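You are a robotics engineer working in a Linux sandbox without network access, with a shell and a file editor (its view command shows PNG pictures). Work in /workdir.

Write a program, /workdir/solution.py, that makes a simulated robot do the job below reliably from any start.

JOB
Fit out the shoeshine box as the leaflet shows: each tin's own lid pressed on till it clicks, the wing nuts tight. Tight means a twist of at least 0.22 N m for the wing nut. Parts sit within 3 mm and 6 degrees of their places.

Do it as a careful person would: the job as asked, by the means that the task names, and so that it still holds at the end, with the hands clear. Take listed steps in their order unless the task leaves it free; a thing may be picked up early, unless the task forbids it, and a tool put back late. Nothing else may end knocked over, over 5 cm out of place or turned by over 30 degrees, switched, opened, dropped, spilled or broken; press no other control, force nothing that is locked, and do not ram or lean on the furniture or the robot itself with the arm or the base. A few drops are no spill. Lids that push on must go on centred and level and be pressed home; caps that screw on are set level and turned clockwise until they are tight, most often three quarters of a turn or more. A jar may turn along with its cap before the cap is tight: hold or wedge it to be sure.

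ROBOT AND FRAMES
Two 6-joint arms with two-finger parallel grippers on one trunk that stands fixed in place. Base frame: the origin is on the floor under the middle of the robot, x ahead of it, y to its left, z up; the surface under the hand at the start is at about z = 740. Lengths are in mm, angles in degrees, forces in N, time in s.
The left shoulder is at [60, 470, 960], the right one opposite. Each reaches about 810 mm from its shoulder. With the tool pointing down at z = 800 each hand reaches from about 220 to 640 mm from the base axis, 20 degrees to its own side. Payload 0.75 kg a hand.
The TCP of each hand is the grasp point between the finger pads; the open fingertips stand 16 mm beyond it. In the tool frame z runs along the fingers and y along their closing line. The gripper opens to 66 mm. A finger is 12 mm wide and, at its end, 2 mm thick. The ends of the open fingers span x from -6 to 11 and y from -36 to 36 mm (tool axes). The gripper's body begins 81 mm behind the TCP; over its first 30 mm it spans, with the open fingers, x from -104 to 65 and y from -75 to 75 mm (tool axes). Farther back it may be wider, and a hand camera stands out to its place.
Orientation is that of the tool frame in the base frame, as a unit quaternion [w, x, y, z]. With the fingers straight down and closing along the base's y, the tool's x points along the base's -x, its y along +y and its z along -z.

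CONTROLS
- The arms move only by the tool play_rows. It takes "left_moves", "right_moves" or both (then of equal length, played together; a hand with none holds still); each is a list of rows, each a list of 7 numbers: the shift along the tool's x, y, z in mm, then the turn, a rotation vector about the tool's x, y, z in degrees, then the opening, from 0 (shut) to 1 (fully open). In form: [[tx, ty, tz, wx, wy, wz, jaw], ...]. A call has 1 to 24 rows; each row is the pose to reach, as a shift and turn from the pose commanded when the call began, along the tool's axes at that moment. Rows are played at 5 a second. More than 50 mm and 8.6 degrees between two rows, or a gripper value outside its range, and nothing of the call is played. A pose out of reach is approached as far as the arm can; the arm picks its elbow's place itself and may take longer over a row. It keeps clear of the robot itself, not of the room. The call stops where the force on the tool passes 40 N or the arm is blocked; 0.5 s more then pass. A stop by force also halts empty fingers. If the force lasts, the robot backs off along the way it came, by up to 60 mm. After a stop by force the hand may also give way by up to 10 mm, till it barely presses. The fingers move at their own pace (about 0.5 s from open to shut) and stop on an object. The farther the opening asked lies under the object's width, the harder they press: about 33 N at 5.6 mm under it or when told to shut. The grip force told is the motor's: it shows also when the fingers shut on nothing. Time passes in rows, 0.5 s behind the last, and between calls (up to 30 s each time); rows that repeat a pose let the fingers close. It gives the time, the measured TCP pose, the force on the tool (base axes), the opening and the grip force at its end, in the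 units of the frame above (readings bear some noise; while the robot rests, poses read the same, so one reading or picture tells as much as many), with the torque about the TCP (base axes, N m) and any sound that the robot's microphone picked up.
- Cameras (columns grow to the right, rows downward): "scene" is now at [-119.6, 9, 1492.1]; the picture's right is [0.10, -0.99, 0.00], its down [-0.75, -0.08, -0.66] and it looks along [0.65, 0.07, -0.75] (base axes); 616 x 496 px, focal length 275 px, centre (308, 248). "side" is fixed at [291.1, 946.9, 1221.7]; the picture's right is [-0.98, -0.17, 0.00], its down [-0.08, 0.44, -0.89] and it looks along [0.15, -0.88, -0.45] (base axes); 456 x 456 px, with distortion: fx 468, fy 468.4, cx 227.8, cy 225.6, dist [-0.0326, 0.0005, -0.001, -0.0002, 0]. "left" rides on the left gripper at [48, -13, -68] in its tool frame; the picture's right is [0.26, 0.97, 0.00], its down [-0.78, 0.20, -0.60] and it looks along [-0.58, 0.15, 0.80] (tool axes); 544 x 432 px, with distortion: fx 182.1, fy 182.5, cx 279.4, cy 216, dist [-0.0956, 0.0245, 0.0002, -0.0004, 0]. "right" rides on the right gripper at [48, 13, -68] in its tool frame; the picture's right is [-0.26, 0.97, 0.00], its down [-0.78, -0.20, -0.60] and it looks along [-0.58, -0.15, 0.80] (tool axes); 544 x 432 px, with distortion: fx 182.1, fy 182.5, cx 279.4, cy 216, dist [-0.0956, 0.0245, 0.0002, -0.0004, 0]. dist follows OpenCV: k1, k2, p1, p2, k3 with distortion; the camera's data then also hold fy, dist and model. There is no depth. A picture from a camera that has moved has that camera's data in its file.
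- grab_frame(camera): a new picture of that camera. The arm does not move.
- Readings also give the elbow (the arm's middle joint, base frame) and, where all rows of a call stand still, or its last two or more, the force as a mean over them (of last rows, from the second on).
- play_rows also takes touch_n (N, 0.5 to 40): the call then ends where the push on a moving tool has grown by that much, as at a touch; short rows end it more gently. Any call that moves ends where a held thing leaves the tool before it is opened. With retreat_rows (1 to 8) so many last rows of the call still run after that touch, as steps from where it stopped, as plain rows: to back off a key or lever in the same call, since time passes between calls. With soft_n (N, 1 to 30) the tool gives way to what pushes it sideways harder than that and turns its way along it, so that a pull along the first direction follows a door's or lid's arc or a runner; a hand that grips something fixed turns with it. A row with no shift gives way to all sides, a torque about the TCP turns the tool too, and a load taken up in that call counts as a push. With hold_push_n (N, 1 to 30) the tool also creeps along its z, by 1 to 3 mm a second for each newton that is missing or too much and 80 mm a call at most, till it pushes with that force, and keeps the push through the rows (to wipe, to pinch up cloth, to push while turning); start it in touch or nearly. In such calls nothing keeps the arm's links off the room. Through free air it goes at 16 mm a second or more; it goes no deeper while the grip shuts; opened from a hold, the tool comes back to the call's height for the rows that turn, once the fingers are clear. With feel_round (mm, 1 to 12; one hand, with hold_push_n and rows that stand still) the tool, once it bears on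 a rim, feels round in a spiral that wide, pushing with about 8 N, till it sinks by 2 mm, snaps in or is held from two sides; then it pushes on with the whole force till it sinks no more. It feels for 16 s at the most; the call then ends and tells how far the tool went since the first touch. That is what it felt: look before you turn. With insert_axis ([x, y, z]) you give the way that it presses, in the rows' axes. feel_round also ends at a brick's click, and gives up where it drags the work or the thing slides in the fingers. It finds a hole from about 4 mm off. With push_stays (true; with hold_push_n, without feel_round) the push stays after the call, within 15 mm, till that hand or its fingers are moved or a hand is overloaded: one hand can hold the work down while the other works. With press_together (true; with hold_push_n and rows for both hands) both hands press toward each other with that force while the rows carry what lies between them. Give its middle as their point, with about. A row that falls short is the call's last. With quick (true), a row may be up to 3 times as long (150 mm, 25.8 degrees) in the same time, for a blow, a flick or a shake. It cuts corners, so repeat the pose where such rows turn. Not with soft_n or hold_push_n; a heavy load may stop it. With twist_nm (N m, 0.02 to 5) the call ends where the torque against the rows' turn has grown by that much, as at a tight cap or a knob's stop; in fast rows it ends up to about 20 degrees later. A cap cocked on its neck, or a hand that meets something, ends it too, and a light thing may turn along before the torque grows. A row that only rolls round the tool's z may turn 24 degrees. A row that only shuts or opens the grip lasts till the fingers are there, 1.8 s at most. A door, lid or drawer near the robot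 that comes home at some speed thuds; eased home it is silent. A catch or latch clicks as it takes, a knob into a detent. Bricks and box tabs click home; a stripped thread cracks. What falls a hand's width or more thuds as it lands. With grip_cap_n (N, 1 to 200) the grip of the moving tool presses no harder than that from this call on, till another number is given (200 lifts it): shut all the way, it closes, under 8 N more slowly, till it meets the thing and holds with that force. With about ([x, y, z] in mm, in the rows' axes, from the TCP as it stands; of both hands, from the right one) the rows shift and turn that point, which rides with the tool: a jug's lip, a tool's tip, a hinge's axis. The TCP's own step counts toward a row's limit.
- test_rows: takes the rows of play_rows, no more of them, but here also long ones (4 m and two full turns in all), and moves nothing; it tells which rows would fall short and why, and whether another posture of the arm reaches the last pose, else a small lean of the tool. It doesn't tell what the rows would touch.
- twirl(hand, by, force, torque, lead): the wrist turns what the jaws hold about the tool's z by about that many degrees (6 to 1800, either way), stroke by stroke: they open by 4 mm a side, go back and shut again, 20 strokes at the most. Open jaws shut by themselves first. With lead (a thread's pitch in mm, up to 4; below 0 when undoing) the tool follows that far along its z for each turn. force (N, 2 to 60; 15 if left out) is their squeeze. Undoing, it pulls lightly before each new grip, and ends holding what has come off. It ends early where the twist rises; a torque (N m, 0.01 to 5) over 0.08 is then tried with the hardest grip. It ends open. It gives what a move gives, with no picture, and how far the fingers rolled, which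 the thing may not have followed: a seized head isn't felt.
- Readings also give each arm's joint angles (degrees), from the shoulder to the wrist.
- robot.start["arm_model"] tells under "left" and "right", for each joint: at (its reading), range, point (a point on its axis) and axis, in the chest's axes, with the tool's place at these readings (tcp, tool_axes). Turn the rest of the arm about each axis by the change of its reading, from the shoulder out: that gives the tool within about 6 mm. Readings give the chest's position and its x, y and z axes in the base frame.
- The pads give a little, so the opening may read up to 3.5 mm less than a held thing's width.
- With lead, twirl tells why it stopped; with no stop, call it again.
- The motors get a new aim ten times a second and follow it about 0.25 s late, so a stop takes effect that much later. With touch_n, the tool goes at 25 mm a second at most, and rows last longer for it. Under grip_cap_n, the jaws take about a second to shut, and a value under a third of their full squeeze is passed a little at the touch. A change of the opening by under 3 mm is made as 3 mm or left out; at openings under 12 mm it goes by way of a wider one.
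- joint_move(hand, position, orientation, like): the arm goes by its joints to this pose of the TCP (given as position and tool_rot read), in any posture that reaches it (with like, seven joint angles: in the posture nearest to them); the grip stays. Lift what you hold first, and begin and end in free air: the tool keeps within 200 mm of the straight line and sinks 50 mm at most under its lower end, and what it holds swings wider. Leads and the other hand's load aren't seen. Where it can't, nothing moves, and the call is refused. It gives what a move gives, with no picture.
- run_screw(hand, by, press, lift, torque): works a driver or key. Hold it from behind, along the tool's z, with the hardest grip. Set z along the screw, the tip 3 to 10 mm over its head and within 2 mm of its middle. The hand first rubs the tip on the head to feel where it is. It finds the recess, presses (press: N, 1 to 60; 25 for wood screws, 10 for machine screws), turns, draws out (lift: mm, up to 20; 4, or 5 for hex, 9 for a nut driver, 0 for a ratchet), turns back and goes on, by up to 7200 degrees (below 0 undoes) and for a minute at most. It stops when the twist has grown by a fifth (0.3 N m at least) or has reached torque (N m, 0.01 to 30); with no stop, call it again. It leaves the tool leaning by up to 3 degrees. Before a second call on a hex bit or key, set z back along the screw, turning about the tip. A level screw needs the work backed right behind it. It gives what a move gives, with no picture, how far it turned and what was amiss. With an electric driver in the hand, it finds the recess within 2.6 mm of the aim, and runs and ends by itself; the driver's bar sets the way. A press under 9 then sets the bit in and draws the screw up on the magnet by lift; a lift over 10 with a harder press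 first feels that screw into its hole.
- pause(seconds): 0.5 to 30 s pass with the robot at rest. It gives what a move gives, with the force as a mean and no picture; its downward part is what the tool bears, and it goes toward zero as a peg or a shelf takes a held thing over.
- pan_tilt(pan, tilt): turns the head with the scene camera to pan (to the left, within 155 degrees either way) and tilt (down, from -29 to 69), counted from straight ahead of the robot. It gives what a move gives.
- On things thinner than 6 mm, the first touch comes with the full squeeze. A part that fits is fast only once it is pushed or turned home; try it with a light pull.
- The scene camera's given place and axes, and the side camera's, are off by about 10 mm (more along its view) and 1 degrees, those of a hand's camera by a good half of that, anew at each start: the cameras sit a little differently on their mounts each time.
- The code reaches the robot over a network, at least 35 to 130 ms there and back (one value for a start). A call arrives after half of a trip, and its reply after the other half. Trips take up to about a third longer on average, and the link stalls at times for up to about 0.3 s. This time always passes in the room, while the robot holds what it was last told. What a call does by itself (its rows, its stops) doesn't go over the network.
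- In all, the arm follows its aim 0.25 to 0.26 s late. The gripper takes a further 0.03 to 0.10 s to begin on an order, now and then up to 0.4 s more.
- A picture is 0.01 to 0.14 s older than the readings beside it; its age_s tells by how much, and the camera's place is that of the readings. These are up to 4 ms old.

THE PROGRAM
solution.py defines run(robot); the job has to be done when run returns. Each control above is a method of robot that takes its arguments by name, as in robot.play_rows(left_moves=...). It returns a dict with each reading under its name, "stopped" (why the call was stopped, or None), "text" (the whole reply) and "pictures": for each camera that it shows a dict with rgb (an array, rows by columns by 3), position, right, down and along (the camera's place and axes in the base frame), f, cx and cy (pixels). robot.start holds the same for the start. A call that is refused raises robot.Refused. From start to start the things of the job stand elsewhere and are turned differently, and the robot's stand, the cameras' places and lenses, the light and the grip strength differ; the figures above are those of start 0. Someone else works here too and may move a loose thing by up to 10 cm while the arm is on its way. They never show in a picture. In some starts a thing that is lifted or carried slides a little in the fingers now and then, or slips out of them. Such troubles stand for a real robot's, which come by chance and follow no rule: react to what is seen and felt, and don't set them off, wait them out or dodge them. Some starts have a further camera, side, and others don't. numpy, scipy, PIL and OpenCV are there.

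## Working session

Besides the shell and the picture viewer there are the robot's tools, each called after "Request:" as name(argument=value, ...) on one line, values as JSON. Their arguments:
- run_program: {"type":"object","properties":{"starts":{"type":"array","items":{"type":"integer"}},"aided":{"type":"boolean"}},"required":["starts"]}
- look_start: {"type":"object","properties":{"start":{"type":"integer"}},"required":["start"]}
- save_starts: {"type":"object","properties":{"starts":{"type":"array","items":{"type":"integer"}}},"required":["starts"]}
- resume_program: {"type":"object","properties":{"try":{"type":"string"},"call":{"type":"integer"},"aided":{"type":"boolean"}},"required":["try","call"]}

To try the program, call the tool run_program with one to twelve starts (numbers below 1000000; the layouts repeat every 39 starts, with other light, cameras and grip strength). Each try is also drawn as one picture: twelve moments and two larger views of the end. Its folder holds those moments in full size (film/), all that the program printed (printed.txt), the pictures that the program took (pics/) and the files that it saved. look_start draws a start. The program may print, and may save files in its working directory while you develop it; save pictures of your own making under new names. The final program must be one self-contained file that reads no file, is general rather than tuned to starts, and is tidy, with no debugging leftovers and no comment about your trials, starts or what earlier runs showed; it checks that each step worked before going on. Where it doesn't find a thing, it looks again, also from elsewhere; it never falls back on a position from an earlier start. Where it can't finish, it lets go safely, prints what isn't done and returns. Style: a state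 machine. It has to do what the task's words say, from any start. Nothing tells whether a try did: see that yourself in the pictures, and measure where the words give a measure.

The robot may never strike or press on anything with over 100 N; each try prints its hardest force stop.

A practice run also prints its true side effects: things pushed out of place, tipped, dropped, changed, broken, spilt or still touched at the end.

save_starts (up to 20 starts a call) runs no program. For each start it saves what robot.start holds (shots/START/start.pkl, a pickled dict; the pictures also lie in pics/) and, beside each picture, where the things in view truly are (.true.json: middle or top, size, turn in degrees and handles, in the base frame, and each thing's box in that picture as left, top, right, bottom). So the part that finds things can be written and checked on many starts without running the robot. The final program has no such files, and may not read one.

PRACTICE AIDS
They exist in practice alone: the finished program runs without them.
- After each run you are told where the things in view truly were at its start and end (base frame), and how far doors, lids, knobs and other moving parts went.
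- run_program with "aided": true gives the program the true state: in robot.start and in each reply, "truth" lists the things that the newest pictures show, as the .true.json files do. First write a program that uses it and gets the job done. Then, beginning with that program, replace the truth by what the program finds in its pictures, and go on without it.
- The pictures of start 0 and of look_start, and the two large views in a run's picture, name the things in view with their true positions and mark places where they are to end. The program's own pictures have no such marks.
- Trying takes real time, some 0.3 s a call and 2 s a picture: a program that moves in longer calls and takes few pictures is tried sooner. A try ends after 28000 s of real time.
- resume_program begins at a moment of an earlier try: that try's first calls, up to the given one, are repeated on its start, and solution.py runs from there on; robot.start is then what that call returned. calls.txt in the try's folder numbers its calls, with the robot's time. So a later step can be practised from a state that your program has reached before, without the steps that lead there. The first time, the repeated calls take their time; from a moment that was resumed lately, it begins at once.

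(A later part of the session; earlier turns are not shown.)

```bash
cd /workdir; cat src/h_layout.py
```

```text
# ---------------------------------------------------------------- where the box and the parts are to go

FIXED_KINDS = ("table", "leaflet", "rack", "rest")
BOX_HALF = vec(153, 86)
STUD_HOLD, HOLD_Z, STUD_GRASP = vec(2.4, 0, 11), 135.0, Grasp(None, 5.8)
NUT_REACH, HAUL_REACHES, RELAY_COST = 562.0, (690, 715, 735), 5.0
Landing = collections.namedtuple("Landing", "cost T blockers")
Haul = collections.namedtuple("Haul", "near far pull goal")


def reach(arm, point):
    return norm((point - SHOULDER[arm.hand])[:2])


def cheapest(plans):
    return min(filter(None, plans), key=lambda plan: plan.cost, default=None)


def footprint(thing):
    """Points on a thing's edges, as far as they are low enough to be in the box's way."""
    points = at(thing.T, thing.shape.probes)
    return points[points[:, 2] < TABLE_Z + STUD_Z]


def box_gap(T, points, end_margin=0.0):
    """How far points are from the box standing at T, seen from above."""
    over = abs(at(inv(T), points)[:, :2]) - BOX_HALF - vec(end_margin, 0)
    return float(np.linalg.norm(np.maximum(over, 0), axis=1).min())


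def between(A, B, pace):
    """Poses after A up to B, about pace mm or a quarter as many degrees apart."""
    way, twist = B[:3, 3] - A[:3, 3], rotvec(A[:3, :3].T @ B[:3, :3])
    count = math.ceil(max(norm(way), 4 * norm(twist)) / pace + 1e-6)
    return [pose(A[:3, 3] + way * k / count, A[:3, :3] @ turn(twist * k / count)) for k in range(1, count + 1)]


class Layout:
    """Decides where the box is to stand, how it gets there, and by which hands and stops a part goes."""

    def __init__(self, cell, planner):
        self.cell, self.planner, self.arms = cell, planner, list(cell.arms.values())
        self.box, self.bar = cell.first("box"), cell.first("bar")

    def standing(self):
        """What stands or lies on the table beside the box."""
        return [t for t in self.cell.things if t.known and not t.parent and t.kind not in ("table", "box")]

    def stud_ends(self, T):
        """For each arm the x, in the frame of the box at T, of the stud on its side."""
        return {arm: -SIDE[arm.hand] * STUD_X * np.sign(T[1, 0]) for arm in self.arms}

    def landings(self):
        """Poses for the box in which both hands reach into it and work its nuts from above, the best first."""
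        across = 90 if abs(wrap(yaw_of(self.box.T) - 90)) < 55 else -90
        places = [flat(x, y, TABLE_Z, across + swing) for x in range(420, 520, 10) for y in range(-60, 90, 10)
                  for swing in range(-20, 26, 5)]
        shorts = [t for t in self.standing() if t.kind == "short"]
        prints, found = {thing: footprint(thing) for thing in self.standing()}, []
        for T in [self.box.T] + places:
            reaches = [reach(arm, at(T, (x, 0, 0))) for arm, x in self.stud_ends(T).items()]
            if max(reaches) > NUT_REACH + 6 * (T is self.box.T):
                continue
            cost = sum((max(0.0, r - 510) / 30) ** 2 for r in reaches) + (wrap(yaw_of(T) - 90, 180) / 15) ** 2
            cost += ((T[1, 3] - 5) / 50) ** 2 + (max(0.0, T[0, 3] - 440) / (25 if across > 0 else 45)) ** 2
            if len(shorts) == 2:
                arm = min(self.arms, key=lambda arm: reach(arm, shorts[0].T[:3, 3]))
                wrist = at(T, (-CROSS_X * np.sign(self.stud_ends(T)[arm]), 150 * np.sign(T[1, 0]), 0))
                cost += min(14.0, (max(0.0, reach(arm, wrist) - 545) / 16) ** 2)
            blockers = []
            for thing, points in prints.items():
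                gap = box_gap(T, points, 8 * (thing.kind in ROUND_KINDS))
                if thing.kind in FIXED_KINDS or thing.kind in DIVIDERS:
                    cost += 99 * (gap < 10) + (thing.kind == "long") * (max(0.0, 90 - gap) / 14) ** 2
                elif thing is self.bar:
                    if gap < 12 or box_gap(T, at(thing.T, corners((-25, 25), (-27, 27), [0]))) < 31:
                        blockers.append(thing)
                elif gap < 24:
                    blockers.append(thing)
            cost += 3.0 * (T is not self.box.T) + sum({"bar": 5.0, "pad": 8.0}.get(t.kind, 1.5) for t in blockers)
            if cost < 60:
                found.append(Landing(cost, T, blockers))
        return sorted(found, key=lambda landing: landing.cost)

    @staticmethod
    def stud_tool(arm, T, x, lean):
        """The tool's pose when it pinches the stud at x of the box at T, pointing away from its shoulder."""
        away = T[:3, :3].T @ (at(T, (x, 0, 0)) - SHOULDER[arm.hand])
        return T @ pose((x, 0, HOLD_Z), leaning(math.degrees(math.atan2(away[1], away[0])), lean)) @ pose(-STUD_HOLD)

    def stud_path(self, arm, x, poses, leans):
        """Readings that keep a hand on a stud through these poses of the box; None if it can't."""
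        path = [arm.joints(self.stud_tool(arm, T, x, lean)) for T, lean in zip(poses, leans)]
        return None if any(q is None for q in path) else path

    def stud_leans(self, arm, x, poses, firsts=range(0, 65, 5)):
        """How a hand on a stud is to lean through these poses of the box, as steadily as it can."""
        best, least = None, math.inf
        for first, last in itertools.product(firsts, range(0, 65, 5)):
            cost, leans = ((first - last) / 8) ** 2 + (first / 30) ** 2, np.linspace(first, last, len(poses))
            above = [raised(poses[0], 40)] if len(firsts) > 1 else [poses[0]]
            path = cost < least and self.stud_path(arm, x, above + poses, np.r_[first, leans])
            if path and (cost := cost + 3 * max(map(strain, path))) < least:
                best, least = leans, cost
        if best is None:
            raise Trouble(f"the {arm.hand} hand can't follow the box")
        return best

    def touched(self, poses, margin):
        """The things that the box would come too near in these poses."""
        return [t for t in self.standing() if any(gap_between(self.box.shape, T, t.shape, t.T, margin) < margin for T in poses)]

    def haul(self, goal):
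        """The box's way to goal. If its far stud is hard to reach, its near end is lifted and drawn in first."""
        start, ends = self.box.T, self.stud_ends(goal)
        near, far = sorted(self.arms, key=lambda arm: at(start, (ends[arm], 0, 0))[0])
        inward, heel = start[:3, 0] * np.sign(ends[near]), pose((BOX_HALF[0] * np.sign(ends[far]), 0, 0))
        for most, tilt in itertools.product(HAUL_REACHES, (5, 8, 11, 14)):
            draw = next(d for d in range(0, 400, 10) if reach(far, at(start, (ends[far], 0, 0)) + inward * d) < most
                        or at(start, (ends[near], 0, 0))[0] + inward[0] * d < 250)
            tipped = start @ heel @ pose(R=ry(tilt * np.sign(ends[far]))) @ inv(heel)
            pull = [start] + (between(start, tipped, 8) + between(tipped, shifted(tipped, inward * draw), 12) if draw else [])
            if not draw or not self.touched(pull[1:], 5) or most == HAUL_REACHES[-1] and not self.touched(pull[len(pull) // 3:], 7):
                break
        return Haul((near, ends[near]), (far, ends[far]), pull, goal)

    def carry(self, start, goal):
        """The box's poses from start to goal, lifted no higher than it takes to clear what is in between."""
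        for lift in (10, 32, 55, 85, 115):
            up = flat(*start[:2, 3], max(TABLE_Z + lift, start[2, 3]), yaw_of(start))
            across = between(up, raised(goal, lift), 12)
            if not self.touched(across, 9):
                break
        down = between(across[-1], raised(goal, 8), 10) + between(raised(goal, 8), goal, 3)
        return between(start, up, 6) + across + down

    def spots(self, thing, keep_out):
        """Free places (x, y, z, yaw) on the table with their costs, outside the box's poses keep_out."""
        length, width = thing.shape.high[:2]
        radius = width if thing.kind in ("bar", "pad") else length
        yaws = range(0, 180, 10) if radius < length else [0]
        spots = np.array(list(itertools.product(range(260, 720, 15), range(-570, 571, 15), [TABLE_Z], yaws)))
        along = np.linspace(radius - length, length - radius, 1 + int((length - radius) / 15))[:, None, None]
        points = spots[:, :3] + along * np.column_stack([np.cos(np.radians(spots[:, 3])), np.sin(np.radians(spots[:, 3])), 0 * spots[:, 3]])
        gaps = np.where((abs(at(inv(self.cell.first("table").T), points)[..., :2]) < TABLE_HALF - radius - 8).all(2), 60.0, 0)
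        for shape, T in [(t.shape, t.T) for t in self.standing() if t is not thing] + [(self.box.shape, T) for T in keep_out]:
            over = abs(at(inv(T), points) - shape.middle)[..., :2] - (shape.high - shape.middle)[:2]
            gaps = np.minimum(gaps, np.linalg.norm(np.maximum(over, 0), axis=2) - radius - 14 * (shape is self.box.shape))
        free = gaps.min(0) > 16
        return spots[free], ((60 - gaps.min(0)[free]) / 25) ** 2

    @staticmethod
    def few(spots, costs, count):
        """Goals at the cheapest few of some places, well apart."""
        chosen = []
        for spot in spots[np.argsort(costs)[:2000]]:
            if len(chosen) < count and all(norm(spot - other) > 40 for other in chosen):
                chosen.append(spot)
        return [Goal(None, flat(*spot)) for spot in chosen]

    @staticmethod
    def stretch(arm, spots, origin=None):
        """The cost of places far out in an arm's reach, or too near for a hand that leans to reach origin."""
        far = np.linalg.norm(spots[:, :2] - SHOULDER[arm.hand][:2], axis=1)
        least = 300 if origin is None or reach(arm, origin) < 650 else reach(arm, origin) - 110
        return (np.maximum(far - 540, 0) / 50) ** 2 + (np.maximum(least - far, 0) / 30) ** 2

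    def direct(self, thing, goal, bound=25.0):
        return cheapest(self.planner.choose(arm, thing, goal, bound) for arm in self.arms)

    def aside(self, thing, keep_out, shunned=None):
        """A plan to stand a thing out of the box's way, and well away from shunned; failing that, to pick it up if it has fallen."""
        spots, costs = self.spots(thing, keep_out)
        costs = costs + np.linalg.norm(spots[:, :3] - thing.T[:3, 3], axis=1) / 120
        if shunned:
            costs += np.maximum(220 - np.linalg.norm(spots[:, :3] - shunned.T[:3, 3], axis=1), 0) / 25
        plans = []
        for arm in self.arms:
            if thing.kind not in DIVIDERS and self.planner.choose(arm, thing):
                for goal in self.few(spots, costs + self.stretch(arm, spots, thing.T[:3, 3]), 6):
                    plans.append(self.planner.choose(arm, thing, goal))
                    if plans[-1] and plans[-1].cost < 4:
                        break
        return cheapest(plans) or (self.direct(thing, None) if thing.fallen else None)

    def make_way(self, thing, goal):
        """For a thing that no hand gets to its goal: the neighbour, or else the thing, to move first, with its plan."""
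        others = [t for t in self.standing() if t is not thing and t.kind in GRASPS and t.kind not in DIVIDERS]
        for other in sorted(others, key=lambda t: gap_between(t.shape, t.T, thing.shape, thing.T, 300))[:4]:
            with other.imagined(None, None):
                helps = self.route(thing, goal)
            if helps and (plan := self.aside(other, [self.box.T], thing)):
                return other, plan
        return thing, self.aside(thing, [self.box.T], thing)

    def ways_in(self, thing):
        """Free shifts for a thing that is too far out, or hemmed in; first those after which it is easiest to take."""
        others, table = [t for t in self.standing() + [self.box] if t is not thing and t.known], self.cell.first("table")

        def gap(T):
            return min(gap_between(thing.shape, T, t.shape, t.T, 12) for t in others)

        found = []
        for way in [rz(heading) @ EX * length for heading in range(0, 360, 30) for length in (15, 40, 75)]:
            end = shifted(thing.T, way)
            if (abs((inv(table.T) @ end)[:2, 3]) < TABLE_HALF - 30).all() and min(map(gap, between(thing.T, end, 20))) > gap(thing.T) - 1:
                arm = min(self.arms, key=lambda arm: reach(arm, end[:3, 3]))
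                with thing.imagined(None, end):
                    plan = self.planner.choose(arm, thing)
                found.append(((plan.cost if plan else 30) + reach(arm, end[:3, 3]) / 40 + norm(way) / 60 - gap(end) / 4, way))
        return [way for _, way in sorted(found, key=lambda entry: entry[0])]

    def put_away(self, arm, goals):
        """A plan to bring the held thing to the first of some goals that the hand gets it to, or else onto a free spot."""
        thing, held = arm.held, arm.grasp._replace(tool=inv(arm.held.local))
        if thing.kind == "short":
            goals = goals + self.free_slots()
        elif thing.kind != "long":
            spots, costs = self.spots(thing, [self.box.T] * self.box.known)
            goals = goals + self.few(spots, costs + np.linalg.norm(spots[:, :2] - thing.T[:2, 3], axis=1) / 120 + self.stretch(arm, spots), 12)
        return next((Plan(place.cost, arm, arm.grasp, None, place, goal) for goal in goals
                     if (place := self.planner.placing(arm, thing, held, goal))), None)

    def free_slots(self):
        taken = [t.T for t in self.cell.things if t.kind == "short" and t.known and t.parent is self.box]
        slots = [Goal(self.box, flat(x, 0, DECK_Z, 90)) for x in (-CROSS_X, CROSS_X) if self.box.known]
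        return [slot for slot in slots if all(norm((slot.T - T)[:3, 3]) > 30 for T in taken)]

    def stops(self, thing, giver, taker):
        """Places where one hand may leave a thing for another, or for itself to take it anew."""
        if thing.kind == "short":
            return self.free_slots()
        if thing.kind in ("long", "bar"):
            return []
        spots, costs = self.spots(thing, [self.box.T])
        if self.bar.known and (thing.kind == "nut" or not self.bar.parent and thing.kind in ("tin", "lid", "bottle")):
            on_bar = at(self.bar.T, [(x, 0, BAR_HEIGHT) for x in (-100, -70, -20, 0, 20, 70, 100)])
            spots, costs = np.vstack([spots, np.pad(on_bar, ((0, 0), (0, 1)))]), np.r_[costs, np.ones(len(on_bar))]
        return self.few(spots, costs + self.stretch(giver, spots, thing.T[:3, 3]) + self.stretch(taker, spots), 5)

    def route(self, thing, goal):
        """The plan for a thing's next leg: straight to its goal, or to a stop if that makes both ends much easier."""
        best = None if thing.fallen and goal.grasps else self.direct(thing, goal)
        if thing.fallen:
            return best or self.aside(thing, [self.box.T])
        least = best.cost if best else 40.0
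        if least < RELAY_COST + (10 if thing.kind == "short" else 1):
            return best
        picks = {arm: self.planner.choose(arm, thing) for arm in self.arms}
        places = {arm: min((grasp.cost + stance.cost for grasp in goal.grasps or GRASPS[thing.kind]
                            if (stance := self.planner.placing(arm, thing, grasp, goal, least - RELAY_COST - grasp.cost))),
                           default=math.inf) for arm in self.arms}
        pairs = [(picks[giver].cost + places[taker] + RELAY_COST, giver, taker)
                 for giver in self.arms for taker in self.arms if picks[giver]]
        for floor, giver, taker in sorted(pairs, key=lambda pair: pair[0]):
            for stop in self.stops(thing, giver, taker) if floor < least - 1 else ():
                first = floor < least - 2 and self.planner.choose(giver, thing, stop, least - RELAY_COST - places[taker])
                if first:
                    with thing.imagined(None, stop.T @ first.place.twin):
                        second = self.planner.choose(taker, thing, goal, least - RELAY_COST - first.cost)
                    if second:
                        best, least = first, first.cost + second.cost + RELAY_COST
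        return best
```

```bash
cd /workdir; cat src/f_plan.py
```

```text
# ---------------------------------------------------------------- choosing grasps and ways

SHUT = 0.0
HAND_MARGIN, ARM_MARGIN, TRAVEL_MARGIN = 2.0, 15.0, 14.0


def leaning(heading, lean):
    """The tool pointing down, then swung by lean about its closing line toward the heading."""
    return rz(heading) @ ry(-lean) @ DOWN


class Grasp(collections.namedtuple("Grasp", "tool width wide loose cost", defaults=[SHUT] * 4)):
    """A pose of the tool in a thing's frame, with the thing's width there and the openings to come and to go."""


def lifted(tool, height):
    """The tool drawn back upward, square to its closing line."""
    return shifted(tool, height * unit(EZ - tool[:3, 1] * tool[2, 1]))


def pinches(point, width, play, cost=0.0, most=45, rise=0.0, cant=0.0, yaw=0.0, slack=3.0):
    """Grasps at a point of an upright thing, with the tool swung about its closing line by up to most."""
    return [Grasp(pose(point, rx(cant)) @ pose(EZ * rise * abs(lean), leaning(yaw, lean)) @ pose(-PINCH), width,
                  min(FULL_OPENING, width + play), width + slack, cost + min((lean / 22) ** 2, 2 + abs(lean) / 15))
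            for lean in range(-most, most + 1, 5)]


def wing_pinches(rest):
    """Grasps of a lying nut by the tips of its wings, with the fingertips on the ground."""
    lying = resting("nut", *rest)
    grasps = [grasp._replace(tool=shifted(grasp.tool, 4.4 * EX * grasp.tool[0, 2])) for yaw in (0, 180)
              for grasp in pinches((at(lying, EZ * 14.5)[0], 0, 2.2), 35.5, 16, most=25, rise=0.08, yaw=yaw)]
    return [grasp._replace(tool=inv(lying) @ grasp.tool, cost=20 * (grasp.tool[0, 2] + 0.36) ** 2 + 2 * (grasp.tool[0, 0] < 0)) for grasp in grasps]


GRASPS = {
    "long": [grasp for x in (0, -25, 25) for z, cost in ((23, 0), (28, 8)) for grasp in pinches((x, 0, z), 4, 14, cost + abs(x) / 15)],
    "short": [grasp for x in (-20, 20) for z, cost in ((23, 0), (28, 8)) for grasp in pinches((x, 0, z), 4, 14, cost)],
    "tin": pinches((0, 0, 18), 53.6, 13, slack=3.8),
    "lid": pinches((0, 0, 4.2), 57.6, 12, rise=0.04),
    "bottle": pinches((0, 0, 70), 27.5, 20, most=60, slack=5),
    "dauber": pinches((0, 0, 64), 21, 24, most=60, slack=10),
    "bar": pinches((0, 0, 6.5), 54, 12),
    "nut": [grasp for yaw in (0, -15, 15, -30, 30) for grasp in pinches((0, 0, 4), 16.5, 14, (yaw / 15) ** 2, rise=0.055, yaw=yaw)],
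    "pad": [grasp for x in (0, -25, 25, -45, 45)
            for z, cant in ((17, 0), (19.5, 0), (17, -7), (17, 7), (14, -14), (14, 14), (14, -22), (14, 22), (14, -30), (14, 30))
            for grasp in pinches((x, 0, z), 56, 10, (z > 17) + 0.42 * abs(cant) + (x / 22) ** 2, cant=cant)],
}
RESCUES = {
    **{kind: [grasp for x in xs for yaw in (0, 180)
              for grasp in pinches((x, -0.2, 18), 36, 16, cost=abs(x) / 30, most=35, rise=0.07, cant=90, yaw=yaw)]
       for kind, xs in (("long", (-70, 70, -110, 110)), ("short", (-45, 45, -60, 60)))},
    "tin": pinches((0, 0, 6), 55.3, 12, cant=180) + pinches((0, 3, 7), 55.3, 12, cant=90, yaw=90) + pinches((0, 3, 7), 55.3, 12, cant=90, yaw=-90),
    "lid": pinches((0, 0, 6), 57.6, 12, rise=0.04, cant=180),
    "bottle": [grasp for yaw in (-90, 90) for grasp in pinches((0, 4, 38), 38.6, 20, cant=90, yaw=yaw, slack=5)],
    "dauber": [grasp for y, cant, yaw in ((2.5, 90, -90), (2.5, 90, 90), (0, 180, 0))
               for grasp in pinches((0, y, 40), 11.2, 20, cant=cant, yaw=yaw, slack=10)],
    "bar": [grasp for x in (-70, 70) for yaw in (0, 180) for grasp in pinches((x, 0, 8), 16, 16, cant=90, yaw=yaw)],
    "nut": [grasp for rest in RESTS["nut"] for grasp in wing_pinches(rest)],
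    "pad": [grasp for x in (-25, 25) for yaw in (0, 180) for grasp in
            pinches((x, 0, 18), 56, 10, cant=180, yaw=yaw) + pinches((x, 0, 18), 12.5, 16, cant=90, yaw=yaw)],
}
TWINS = {kind: [flat(0, 0, 0, yaw) for yaw in range(0, 360, 5 if kind in ROUND_KINDS else 180)] for kind in GRASPS}
Stance = collections.namedtuple("Stance", "cost twin tool drop", defaults=[0])
Plan = collections.namedtuple("Plan", "cost arm grasp pick place goal")
Shove = collections.namedtuple("Shove", "arm tool stroke")
MEETING_ROOM = ((330, -120, 920), (520, 120, 1060))


class Goal:
    """Where a thing is to go: a pose on the table or in another thing, and the heights it may be let go from.

    The leeway is how far the hand may seem to graze the things round about.
    """

    def __init__(self, parent, local, drops=(0,), grasps=None):
        self.parent, self.local, self.drops, self.grasps, self.leeway = parent, local, drops, grasps, 0.0

    @property
    def T(self):
        return self.parent.T @ self.local if self.parent else self.local

    def admits(self, thing):
        """Whether a thing may be brought here as it lies in the hand."""
        return not self.grasps or any(grasp.tool[:3, 2] @ thing.local[2, :3] > 0.99 for grasp in self.grasps)


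def headroom(thing, T):
    """How high a thing at T is over the table."""
    return at(T, thing.shape.points)[:, 2].min() - TABLE_Z


def strain(q):
    """How awkward a posture is: near the end of the reach, of a joint's range, or with a straight wrist."""
    short = vec(58 - q[2], 35 - q[4], q[4] - 105, abs(q[5]) - 135, abs(q[3]) - 70) / vec(9, 10, 6, 14, 20)
    return float((np.maximum(short, 0) ** 2).sum())


def slowly(path):
    """The way on from the first of some joint readings, in steps a third as long."""
    return [a + (b - a) * share / 3 for a, b in zip(path, path[1:]) for share in (1, 2, 3)]


class Planner:
    """Finds grasps and ways on which an arm and its load touch nothing."""

    def __init__(self, cell):
        self.cell = cell

    def obstacles(self, arm, but=(), other_arm=True):
        found = [(t.shape, t.T, 0.0) for t in self.cell.things if t.known and t.parent is not arm and t not in but]
        found += [(shape, T, 8.0) for shape, T in self.cell.other(arm).bodies() if other_arm]
        return found + [(TRUNK_SHAPE, np.eye(4), 10.0)]

    @staticmethod
    def clearance(arm, q, opening, obstacles, enough, load=None):
        """The least gap, up to enough, between the arm at the readings q and the table or an obstacle."""
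        bodies = [body + (margin,) for body, margin in zip(arm.bodies(q, opening), (0, HAND_MARGIN, ARM_MARGIN))]
        if load:
            bodies.append((load.shape, bodies[0][1] @ load.local, 0))
        for shape, T, margin in bodies:
            enough = min(enough, (shape.points @ T[2, :3]).min() + T[2, 3] - TABLE_Z - margin + 2 * (margin == 0))
            for other, place, more in obstacles:
                if enough < 0:
                    return enough
                enough = gap_between(shape, T, other, place, enough + margin + more) - margin - more
        return enough

    @staticmethod
    def stances(arm, grasp, place, twins):
        """The twins of a thing at place with which the arm reaches a grasp and above it, the easiest first."""
        found = []
        for twin in twins:
            tool = place @ twin @ grasp.tool
            q = arm.joints(tool) if tool[2, 2] < -0.4 else None
            above = None if q is None else arm.joints(raised(tool, 60 if tool[2, 3] < TABLE_Z + 140 else 30))
            if above is not None and abs(above - q).max() < 60:
                found.append(Stance(max(strain(q), strain(above)), twin, tool))
        return sorted(found, key=lambda stance: stance.cost)

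    def best_stance(self, arm, stances, opening, obstacles, bound, wanted, drops=(0,)):
        """Of some stances the cheapest under bound, counting gaps under wanted and the height to let go from."""
        best = None
        for stance in stances:
            for drop in drops:
                cost, q = stance.cost + 0.6 * (drop - drops[0]), arm.joints(raised(stance.tool, drop))
                if cost >= bound or q is None:
                    break
                gap = self.clearance(arm, q, opening, obstacles, wanted)
                for height in (25, 50):
                    above = arm.joints(lifted(stance.tool, drop + height))
                    if gap > 0.3 and above is not None:
                        gap = self.clearance(arm, above, opening, obstacles, gap)
                cost += 8 * (1 - gap / wanted) ** 2
                if gap > 0.3 and cost < bound:
                    bound, best = cost, Stance(cost, stance.twin, stance.tool, drop)
                if gap < -0.6 * (drops[-1] - drop) - 3:
                    break
        return best

    def placing(self, arm, thing, grasp, goal, bound=25.0):
        """The best stance to let a thing go at a goal."""
        stances = self.stances(arm, grasp, goal.T, TWINS["tin" if thing.kind == "nut" else thing.kind]) if bound > 0 else []
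        obstacles = [(shape, T, more - goal.leeway) for shape, T, more in self.obstacles(arm, [thing])]
        return self.best_stance(arm, stances, grasp.loose, obstacles, bound, 3.0, goal.drops)

    def choose(self, arm, thing, goal=None, bound=25.0):
        """The best way to take a thing and bring it to a goal, or just to take it; or None."""
        obstacles, best = self.obstacles(arm, [thing]), None
        grasps = goal and goal.grasps or GRASPS[thing.kind]
        if thing.fallen:
            grasps = RESCUES[thing.kind] + grasps * bool(goal)
        for grasp in sorted(grasps, key=lambda g: g.cost):
            if thing.kind in DISCS and headroom(thing, thing.T) > 3:
                grasp = grasp._replace(wide=grasp.loose + 2)
            picks = self.stances(arm, grasp, thing.T, TWINS[thing.kind]) if grasp.cost < bound else []
            if not picks:
                continue
            cost, place = grasp.cost, None
            if goal is not None:
                place = self.placing(arm, thing, grasp, goal, bound - cost - picks[0].cost)
                if place is None:
                    continue
                cost += place.cost
            pick = self.best_stance(arm, picks, grasp.wide, obstacles, bound - cost, 4.0)
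            if pick is not None:
                bound = cost + pick.cost
                best = Plan(bound, arm, grasp, pick, place, goal)
        return best

    def takeovers(self, giver, taker, thing, goal):
        """Grasps for one hand on a thing that the other holds, as (cost, grasp, twin), the best for a goal first."""
        hold, found = inv(thing.local), []
        for grasp in GRASPS[thing.kind]:
            place = goal and self.placing(taker, thing, grasp, goal)
            for twin in TWINS[thing.kind][::3 if thing.kind in ROUND_KINDS else 1]:
                tool = twin @ grasp.tool
                if -0.97 < tool[:3, 2] @ hold[:3, 2] < 0.7:
                    gap = min(gap_between(a, hold, b, tool, 14) for a in (fingers_shape(round(giver.width + 8)), HAND_SHAPE)
                              for b in (fingers_shape(round(grasp.wide)), HAND_SHAPE))
                    if gap > 5:
                        found.append((grasp.cost + (place.cost if place else 15) - gap / 2, grasp, twin))
        return sorted(found, key=lambda entry: entry[0])

    def meeting(self, thing, goal):
        """A plan for the other hand to take the held thing over in the air; its goal is the thing's pose there. Or None."""
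        giver, taker, hold, plans = thing.parent, self.cell.other(thing.parent), inv(thing.local), []
        for cost, grasp, twin in self.takeovers(giver, taker, thing, goal)[:20]:
            tool = twin @ grasp.tool
            axes = (tool[:3, 2] + hold[:3, 2], tool[:3, 2] - hold[:3, 2])
            level = Rotation.align_vectors((-EZ, SIDE[taker.hand] * EY), [unit(axis) for axis in axes])[0].as_matrix()
            for _ in range(60):
                T = pose(RANDOM.uniform(*MEETING_ROOM), turn(RANDOM.normal(0, 18, 3)) @ level) @ pose(-thing.shape.middle)
                qs = [arm.joints(T @ part @ pose((0, 0, -back))) for arm, part in ((giver, hold), (taker, tool)) for back in (0, 60)]
                if not any(q is None for q in qs):
                    plans.append(Plan(cost + max(map(strain, qs)), taker, grasp, Stance(0, twin, T @ tool), None, Goal(None, T)))
        for plan in sorted(plans, key=lambda plan: plan.cost)[:200]:
            q, still = giver.joints(plan.goal.T @ hold), self.obstacles(giver)
            forearm = giver.bodies(q)[2] + (8.0,)
            if (self.clearance(giver, q, giver.width, still, 21, thing) > 20 and
                    self.clearance(taker, taker.joints(plan.pick.tool), plan.grasp.wide, self.obstacles(taker, [thing], False) + [forearm], 16) > 15):
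                return plan
        return None

    def bedding(self, arm):
        """A tool pose that lays the held thing on a free spot, handy to take again; a nut so that it tips onto its foot."""
        thing, found = arm.held, []
        for x, y, heading, lean in RANDOM.uniform((300, -550, -180, -55), (650, 550, 180, 55), (8000, 4)):
            tool = pose(R=leaning(heading, lean))
            T = tool @ thing.local
            middle, lowest = at(T, thing.shape.middle), at(T, thing.shape.points)[:, 2].min()
            tool = shifted(tool, vec(x - middle[0], y - middle[1], TABLE_Z - lowest))
            q = arm.joints(raised(tool, 4))
            if q is not None and arm.joints(raised(tool, 60)) is not None:
                cost = (middle[2] - lowest) / 2 + 2 * T[:3, 2] @ unit(tool[:3, 3] - SHOULDER[arm.hand])
                found.append((strain(q) + (tilt_of(T) / 4 - 20 if thing.kind == "nut" and tilt_of(T) < 38 else cost), tool, q))
        obstacles = [(shape, T, more + 20 * (shape is not SHAPES["table"])) for shape, T, more in self.obstacles(arm)]
        free = (entry for entry in sorted(found, key=lambda entry: entry[0]) if self.clearance(arm, entry[2], arm.grasp.wide, obstacles, 5, thing) > 4)

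        def effort(entry):
            with thing.imagined(None, entry[1] @ thing.local):
                plan = self.choose(arm, thing) if thing.fallen else None
                return entry[0] + (plan.cost if plan else 20 * thing.fallen)
        return min(itertools.islice(free, 10), key=effort, default=(0, None))[1]

    def poke(self, arm, point, obstacles, bound=25.0):
        """The best stance for the shut fingertips at a point (base frame), or None."""
        best = None
        for lean in sorted(range(-55, 56, 5), key=abs):
            tip = vec(2.4 - 5 * np.sign(lean), 0, 16)
            grasp = Grasp(pose(R=leaning(0, lean)) @ pose(-tip), cost=(lean / 15) ** 2)
            stances = [stance._replace(cost=stance.cost + grasp.cost)
                       for stance in self.stances(arm, grasp, pose(point), TWINS["tin"][::2] if grasp.cost < bound else ())]
            best = self.best_stance(arm, stances, SHUT, obstacles, bound, 4.0) or best
            bound = best.cost if best else bound
        return best

    def shove(self, thing, way):
        """How the shut fingertips best push a thing along way, or None. A round one may be pushed aslant."""
        points, best, bound = at(thing.T, thing.shape.points), None, 30.0
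        moved = [thing] + [t for t in self.cell.things if t.kind == "tin" and thing.kind == "lid"]
        swings = (0, -20, 20, -40, 40, -60, 60) if thing.parent else (0,)
        for swing, room, arm in itertools.product(swings, (7, 11, 17), self.cell.arms.values()):
            back, heading, cost = rz(swing) @ unit(-way), rz(swing / 2) @ unit(way), (swing / 20) ** 2 + room / 10
            along = np.where(abs((points - thing.middle) @ np.cross(back, EZ)) < 10, (points - thing.middle) @ back, 0)
            start = np.r_[(thing.middle + back * (along.max() + room))[:2], max(TABLE_Z + 0.5, points[along > along.max() - 6, 2].max() - 7)]
            obstacles = self.obstacles(arm) + [(shape, shifted(T, -heading * (room + norm(way)) * share), more)
                                               for shape, T, more in self.obstacles(arm, moved) for share in (0.5, 1)]
            if stance := self.poke(arm, start, obstacles, bound - cost):
                strokes = (heading * length for length in np.arange(norm(way), norm(way) + 25))
                stroke = next((stroke for stroke in strokes if gap_between(
                    fingers_shape(0), shifted(stance.tool, stroke), thing.shape, shifted(thing.T, way), 1) < 0.5), None)
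                if stroke is not None and arm.joints(shifted(stance.tool, stroke)) is not None:
                    best, bound = Shove(arm, stance.tool, stroke + 3 * heading), cost + stance.cost
        return best

    def vantage(self, point, eyes, close=False):
        """An empty hand and a free pose from which it sees a point well, from another side than these eyes did.

        A close look is taken from near by and aslant.
        """
        working = [(shape, T) for arm in self.cell.arms.values() if arm.held for shape, T in arm.bodies()]
        screens = [(shape, inv(T)) for shape, T in working + [(t.shape, t.T) for t in self.cell.things if t.known]
                   if shape.distance(at(inv(T), point)[None], 1) > 0.5]
        lowest = TABLE_Z + max([min(2 * t.shape.radius, 100) + 25 for t in self.cell.things if not t.known] + [0])
        found = []
        for arm in [arm for arm in self.cell.arms.values() if not arm.held]:
            away = point - SHOULDER[arm.hand]
            obstacles = self.obstacles(arm) + [(shape, raised(T, by), 0.0) for shape, T in working for by in (-50, 50)]
            for heading, lean, roll, far in RANDOM.uniform((-90, -30, -90, 60), (90, 70, 90, 110 if close else 220), (250, 4)):
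                T = pose(point, leaning(math.degrees(math.atan2(away[1], away[0])) + heading, lean) @ rz(roll)) @ pose((-15, 0, -far))
                q, eye = arm.joints(T), at(T, arm.camera.local[:3, 3])
                if q is not None and T[2, 3] > lowest:
                    hidden = any(shape.hides(at(back, eye), at(back, point)[None], 2)[0] for shape, back in screens)
                    alike = max([unit(eye - point) @ unit(other - point) - 0.7 for other in eyes] + [0])
                    steep = unit(eye - point)[2]
                    cost = far / 6 + 300 * (steep - 0.75) ** 2 + 15 * hidden if close else far / 30 - 2 * steep + 5 * hidden
                    found.append((strain(q) + cost + 25 * alike, arm, T, q, obstacles))
        for _, arm, T, q, obstacles in sorted(found, key=lambda entry: entry[0]):
            if self.clearance(arm, q, FULL_OPENING, obstacles, 21) > 20:
                return arm, T
        raise Trouble("no hand gets a look there")

    def sweep(self, arm, start, end):
        """Joint readings from start to end, so close that each step fits in a row."""
        poses = [arm.tool_at(start + (end - start) * share) for share in np.linspace(0, 1, 9)]
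        steps = [unstep(inv(a) @ b) for a, b in zip(poses, poses[1:])]
        count = math.ceil(8 * max(max(norm(d[:3]) / 32, norm(d[3:]) / 5.8) for d in steps) + 1e-6)
        return [start + (end - start) * (k + 1) / count for k in range(count)]

    def way(self, arm, T, opening, room=TRAVEL_MARGIN):
        """A free path to the tool pose T: up as far as needed, across, and down. None if there is none."""
        obstacles, load, ends = self.obstacles(arm), arm.held, (arm.T, T)
        gaps = [self.clearance(arm, q, opening, obstacles, room, load) for q in (arm.q, arm.joints(T))]

        def free(q):
            here = arm.tool_at(q)
            margin = min(room, *(gap - 2 + room / 120 * norm(unstep(inv(end) @ here) * vec(1, 1, 1, 2, 2, 2))
                                 for gap, end in zip(gaps, ends)))
            return self.clearance(arm, q, opening, obstacles, margin + 1, load) > margin

        def leg(end, height, freedom):
            rise = max(0.0, height - end[2, 3])
            inward = unit((SHOULDER[arm.hand] - end[:3, 3]) * vec(1, 1, 0))
            off = unit(EZ + freedom * vec(*RANDOM.normal(0, 0.8, 2), 0)) * RANDOM.uniform(10, 70)
            bend = shifted(end, off if freedom else EZ * rise)
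            aside = freedom * (inward * RANDOM.uniform(0, 120) + vec(*RANDOM.normal(0, 25, 2), 0))
            swing = freedom * (np.cross(EZ, inward) * RANDOM.uniform(0, 20) + EZ * RANDOM.normal(0, 15))
            top = pose(bend[:3, 3] + EZ * max(0.0, height - bend[2, 3]) + aside, turn(swing) @ end[:3, :3])
            parts = [arm.line(bend, 24, end) if rise or freedom else [], arm.line(top, 24, bend) if freedom else []]
            if None not in parts and all(free(q) for q in (parts[0] + parts[1])[::-1]):
                return [arm.joints(end)] + parts[0] + parts[1]
            return None

        for freedom, tries in ((0, 1), (0.5, 4), (1, 8)):
            for height in np.repeat(np.arange(min(end[2, 3] for end in ends), TABLE_Z + 360, 25), tries):
                up = leg(ends[0], height, freedom * RANDOM.integers(2))
                down = up and leg(ends[1], height, freedom * RANDOM.integers(2))
                across = down and self.sweep(arm, arm.q if len(up) == 1 else up[-1], down[-1])
                if across and all(free(across[k]) for k in RANDOM.permutation(len(across))):
                    return up[1:] + across + down[-2::-1]
        return self.way(arm, T, opening, room / 2) if room > 5 else None

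    def travel(self, arm, T, opening=None):
        """Go to T by a free way. Out of a tight place and into one the hand moves slowly; the fingers move in between."""
        opening, obstacles = arm.opening if opening is None else opening, self.obstacles(arm)
        if opening < arm.width - 3 and not arm.held and self.clearance(arm, arm.q, opening, obstacles, 3) > 2:
            arm.grip(opening)
        widest = max(opening, arm.width)
        path = None if arm.joints(T) is None else self.way(arm, T, widest)
        if path is None:
            raise Trouble(f"the {arm.hand} arm has no free way")
        path = [arm.q] + path
        roomy = [k for k, q in enumerate(path) if self.clearance(arm, q, widest, obstacles, 8, arm.held) > 7] or [0]
        first, last = roomy[0], roomy[-1]
        arm.follow(slowly(path[:first + 1]))
        arm.follow(path[first + 1:last + 1] or [path[last]], opening)
        arm.follow(slowly(path[last:]))
```

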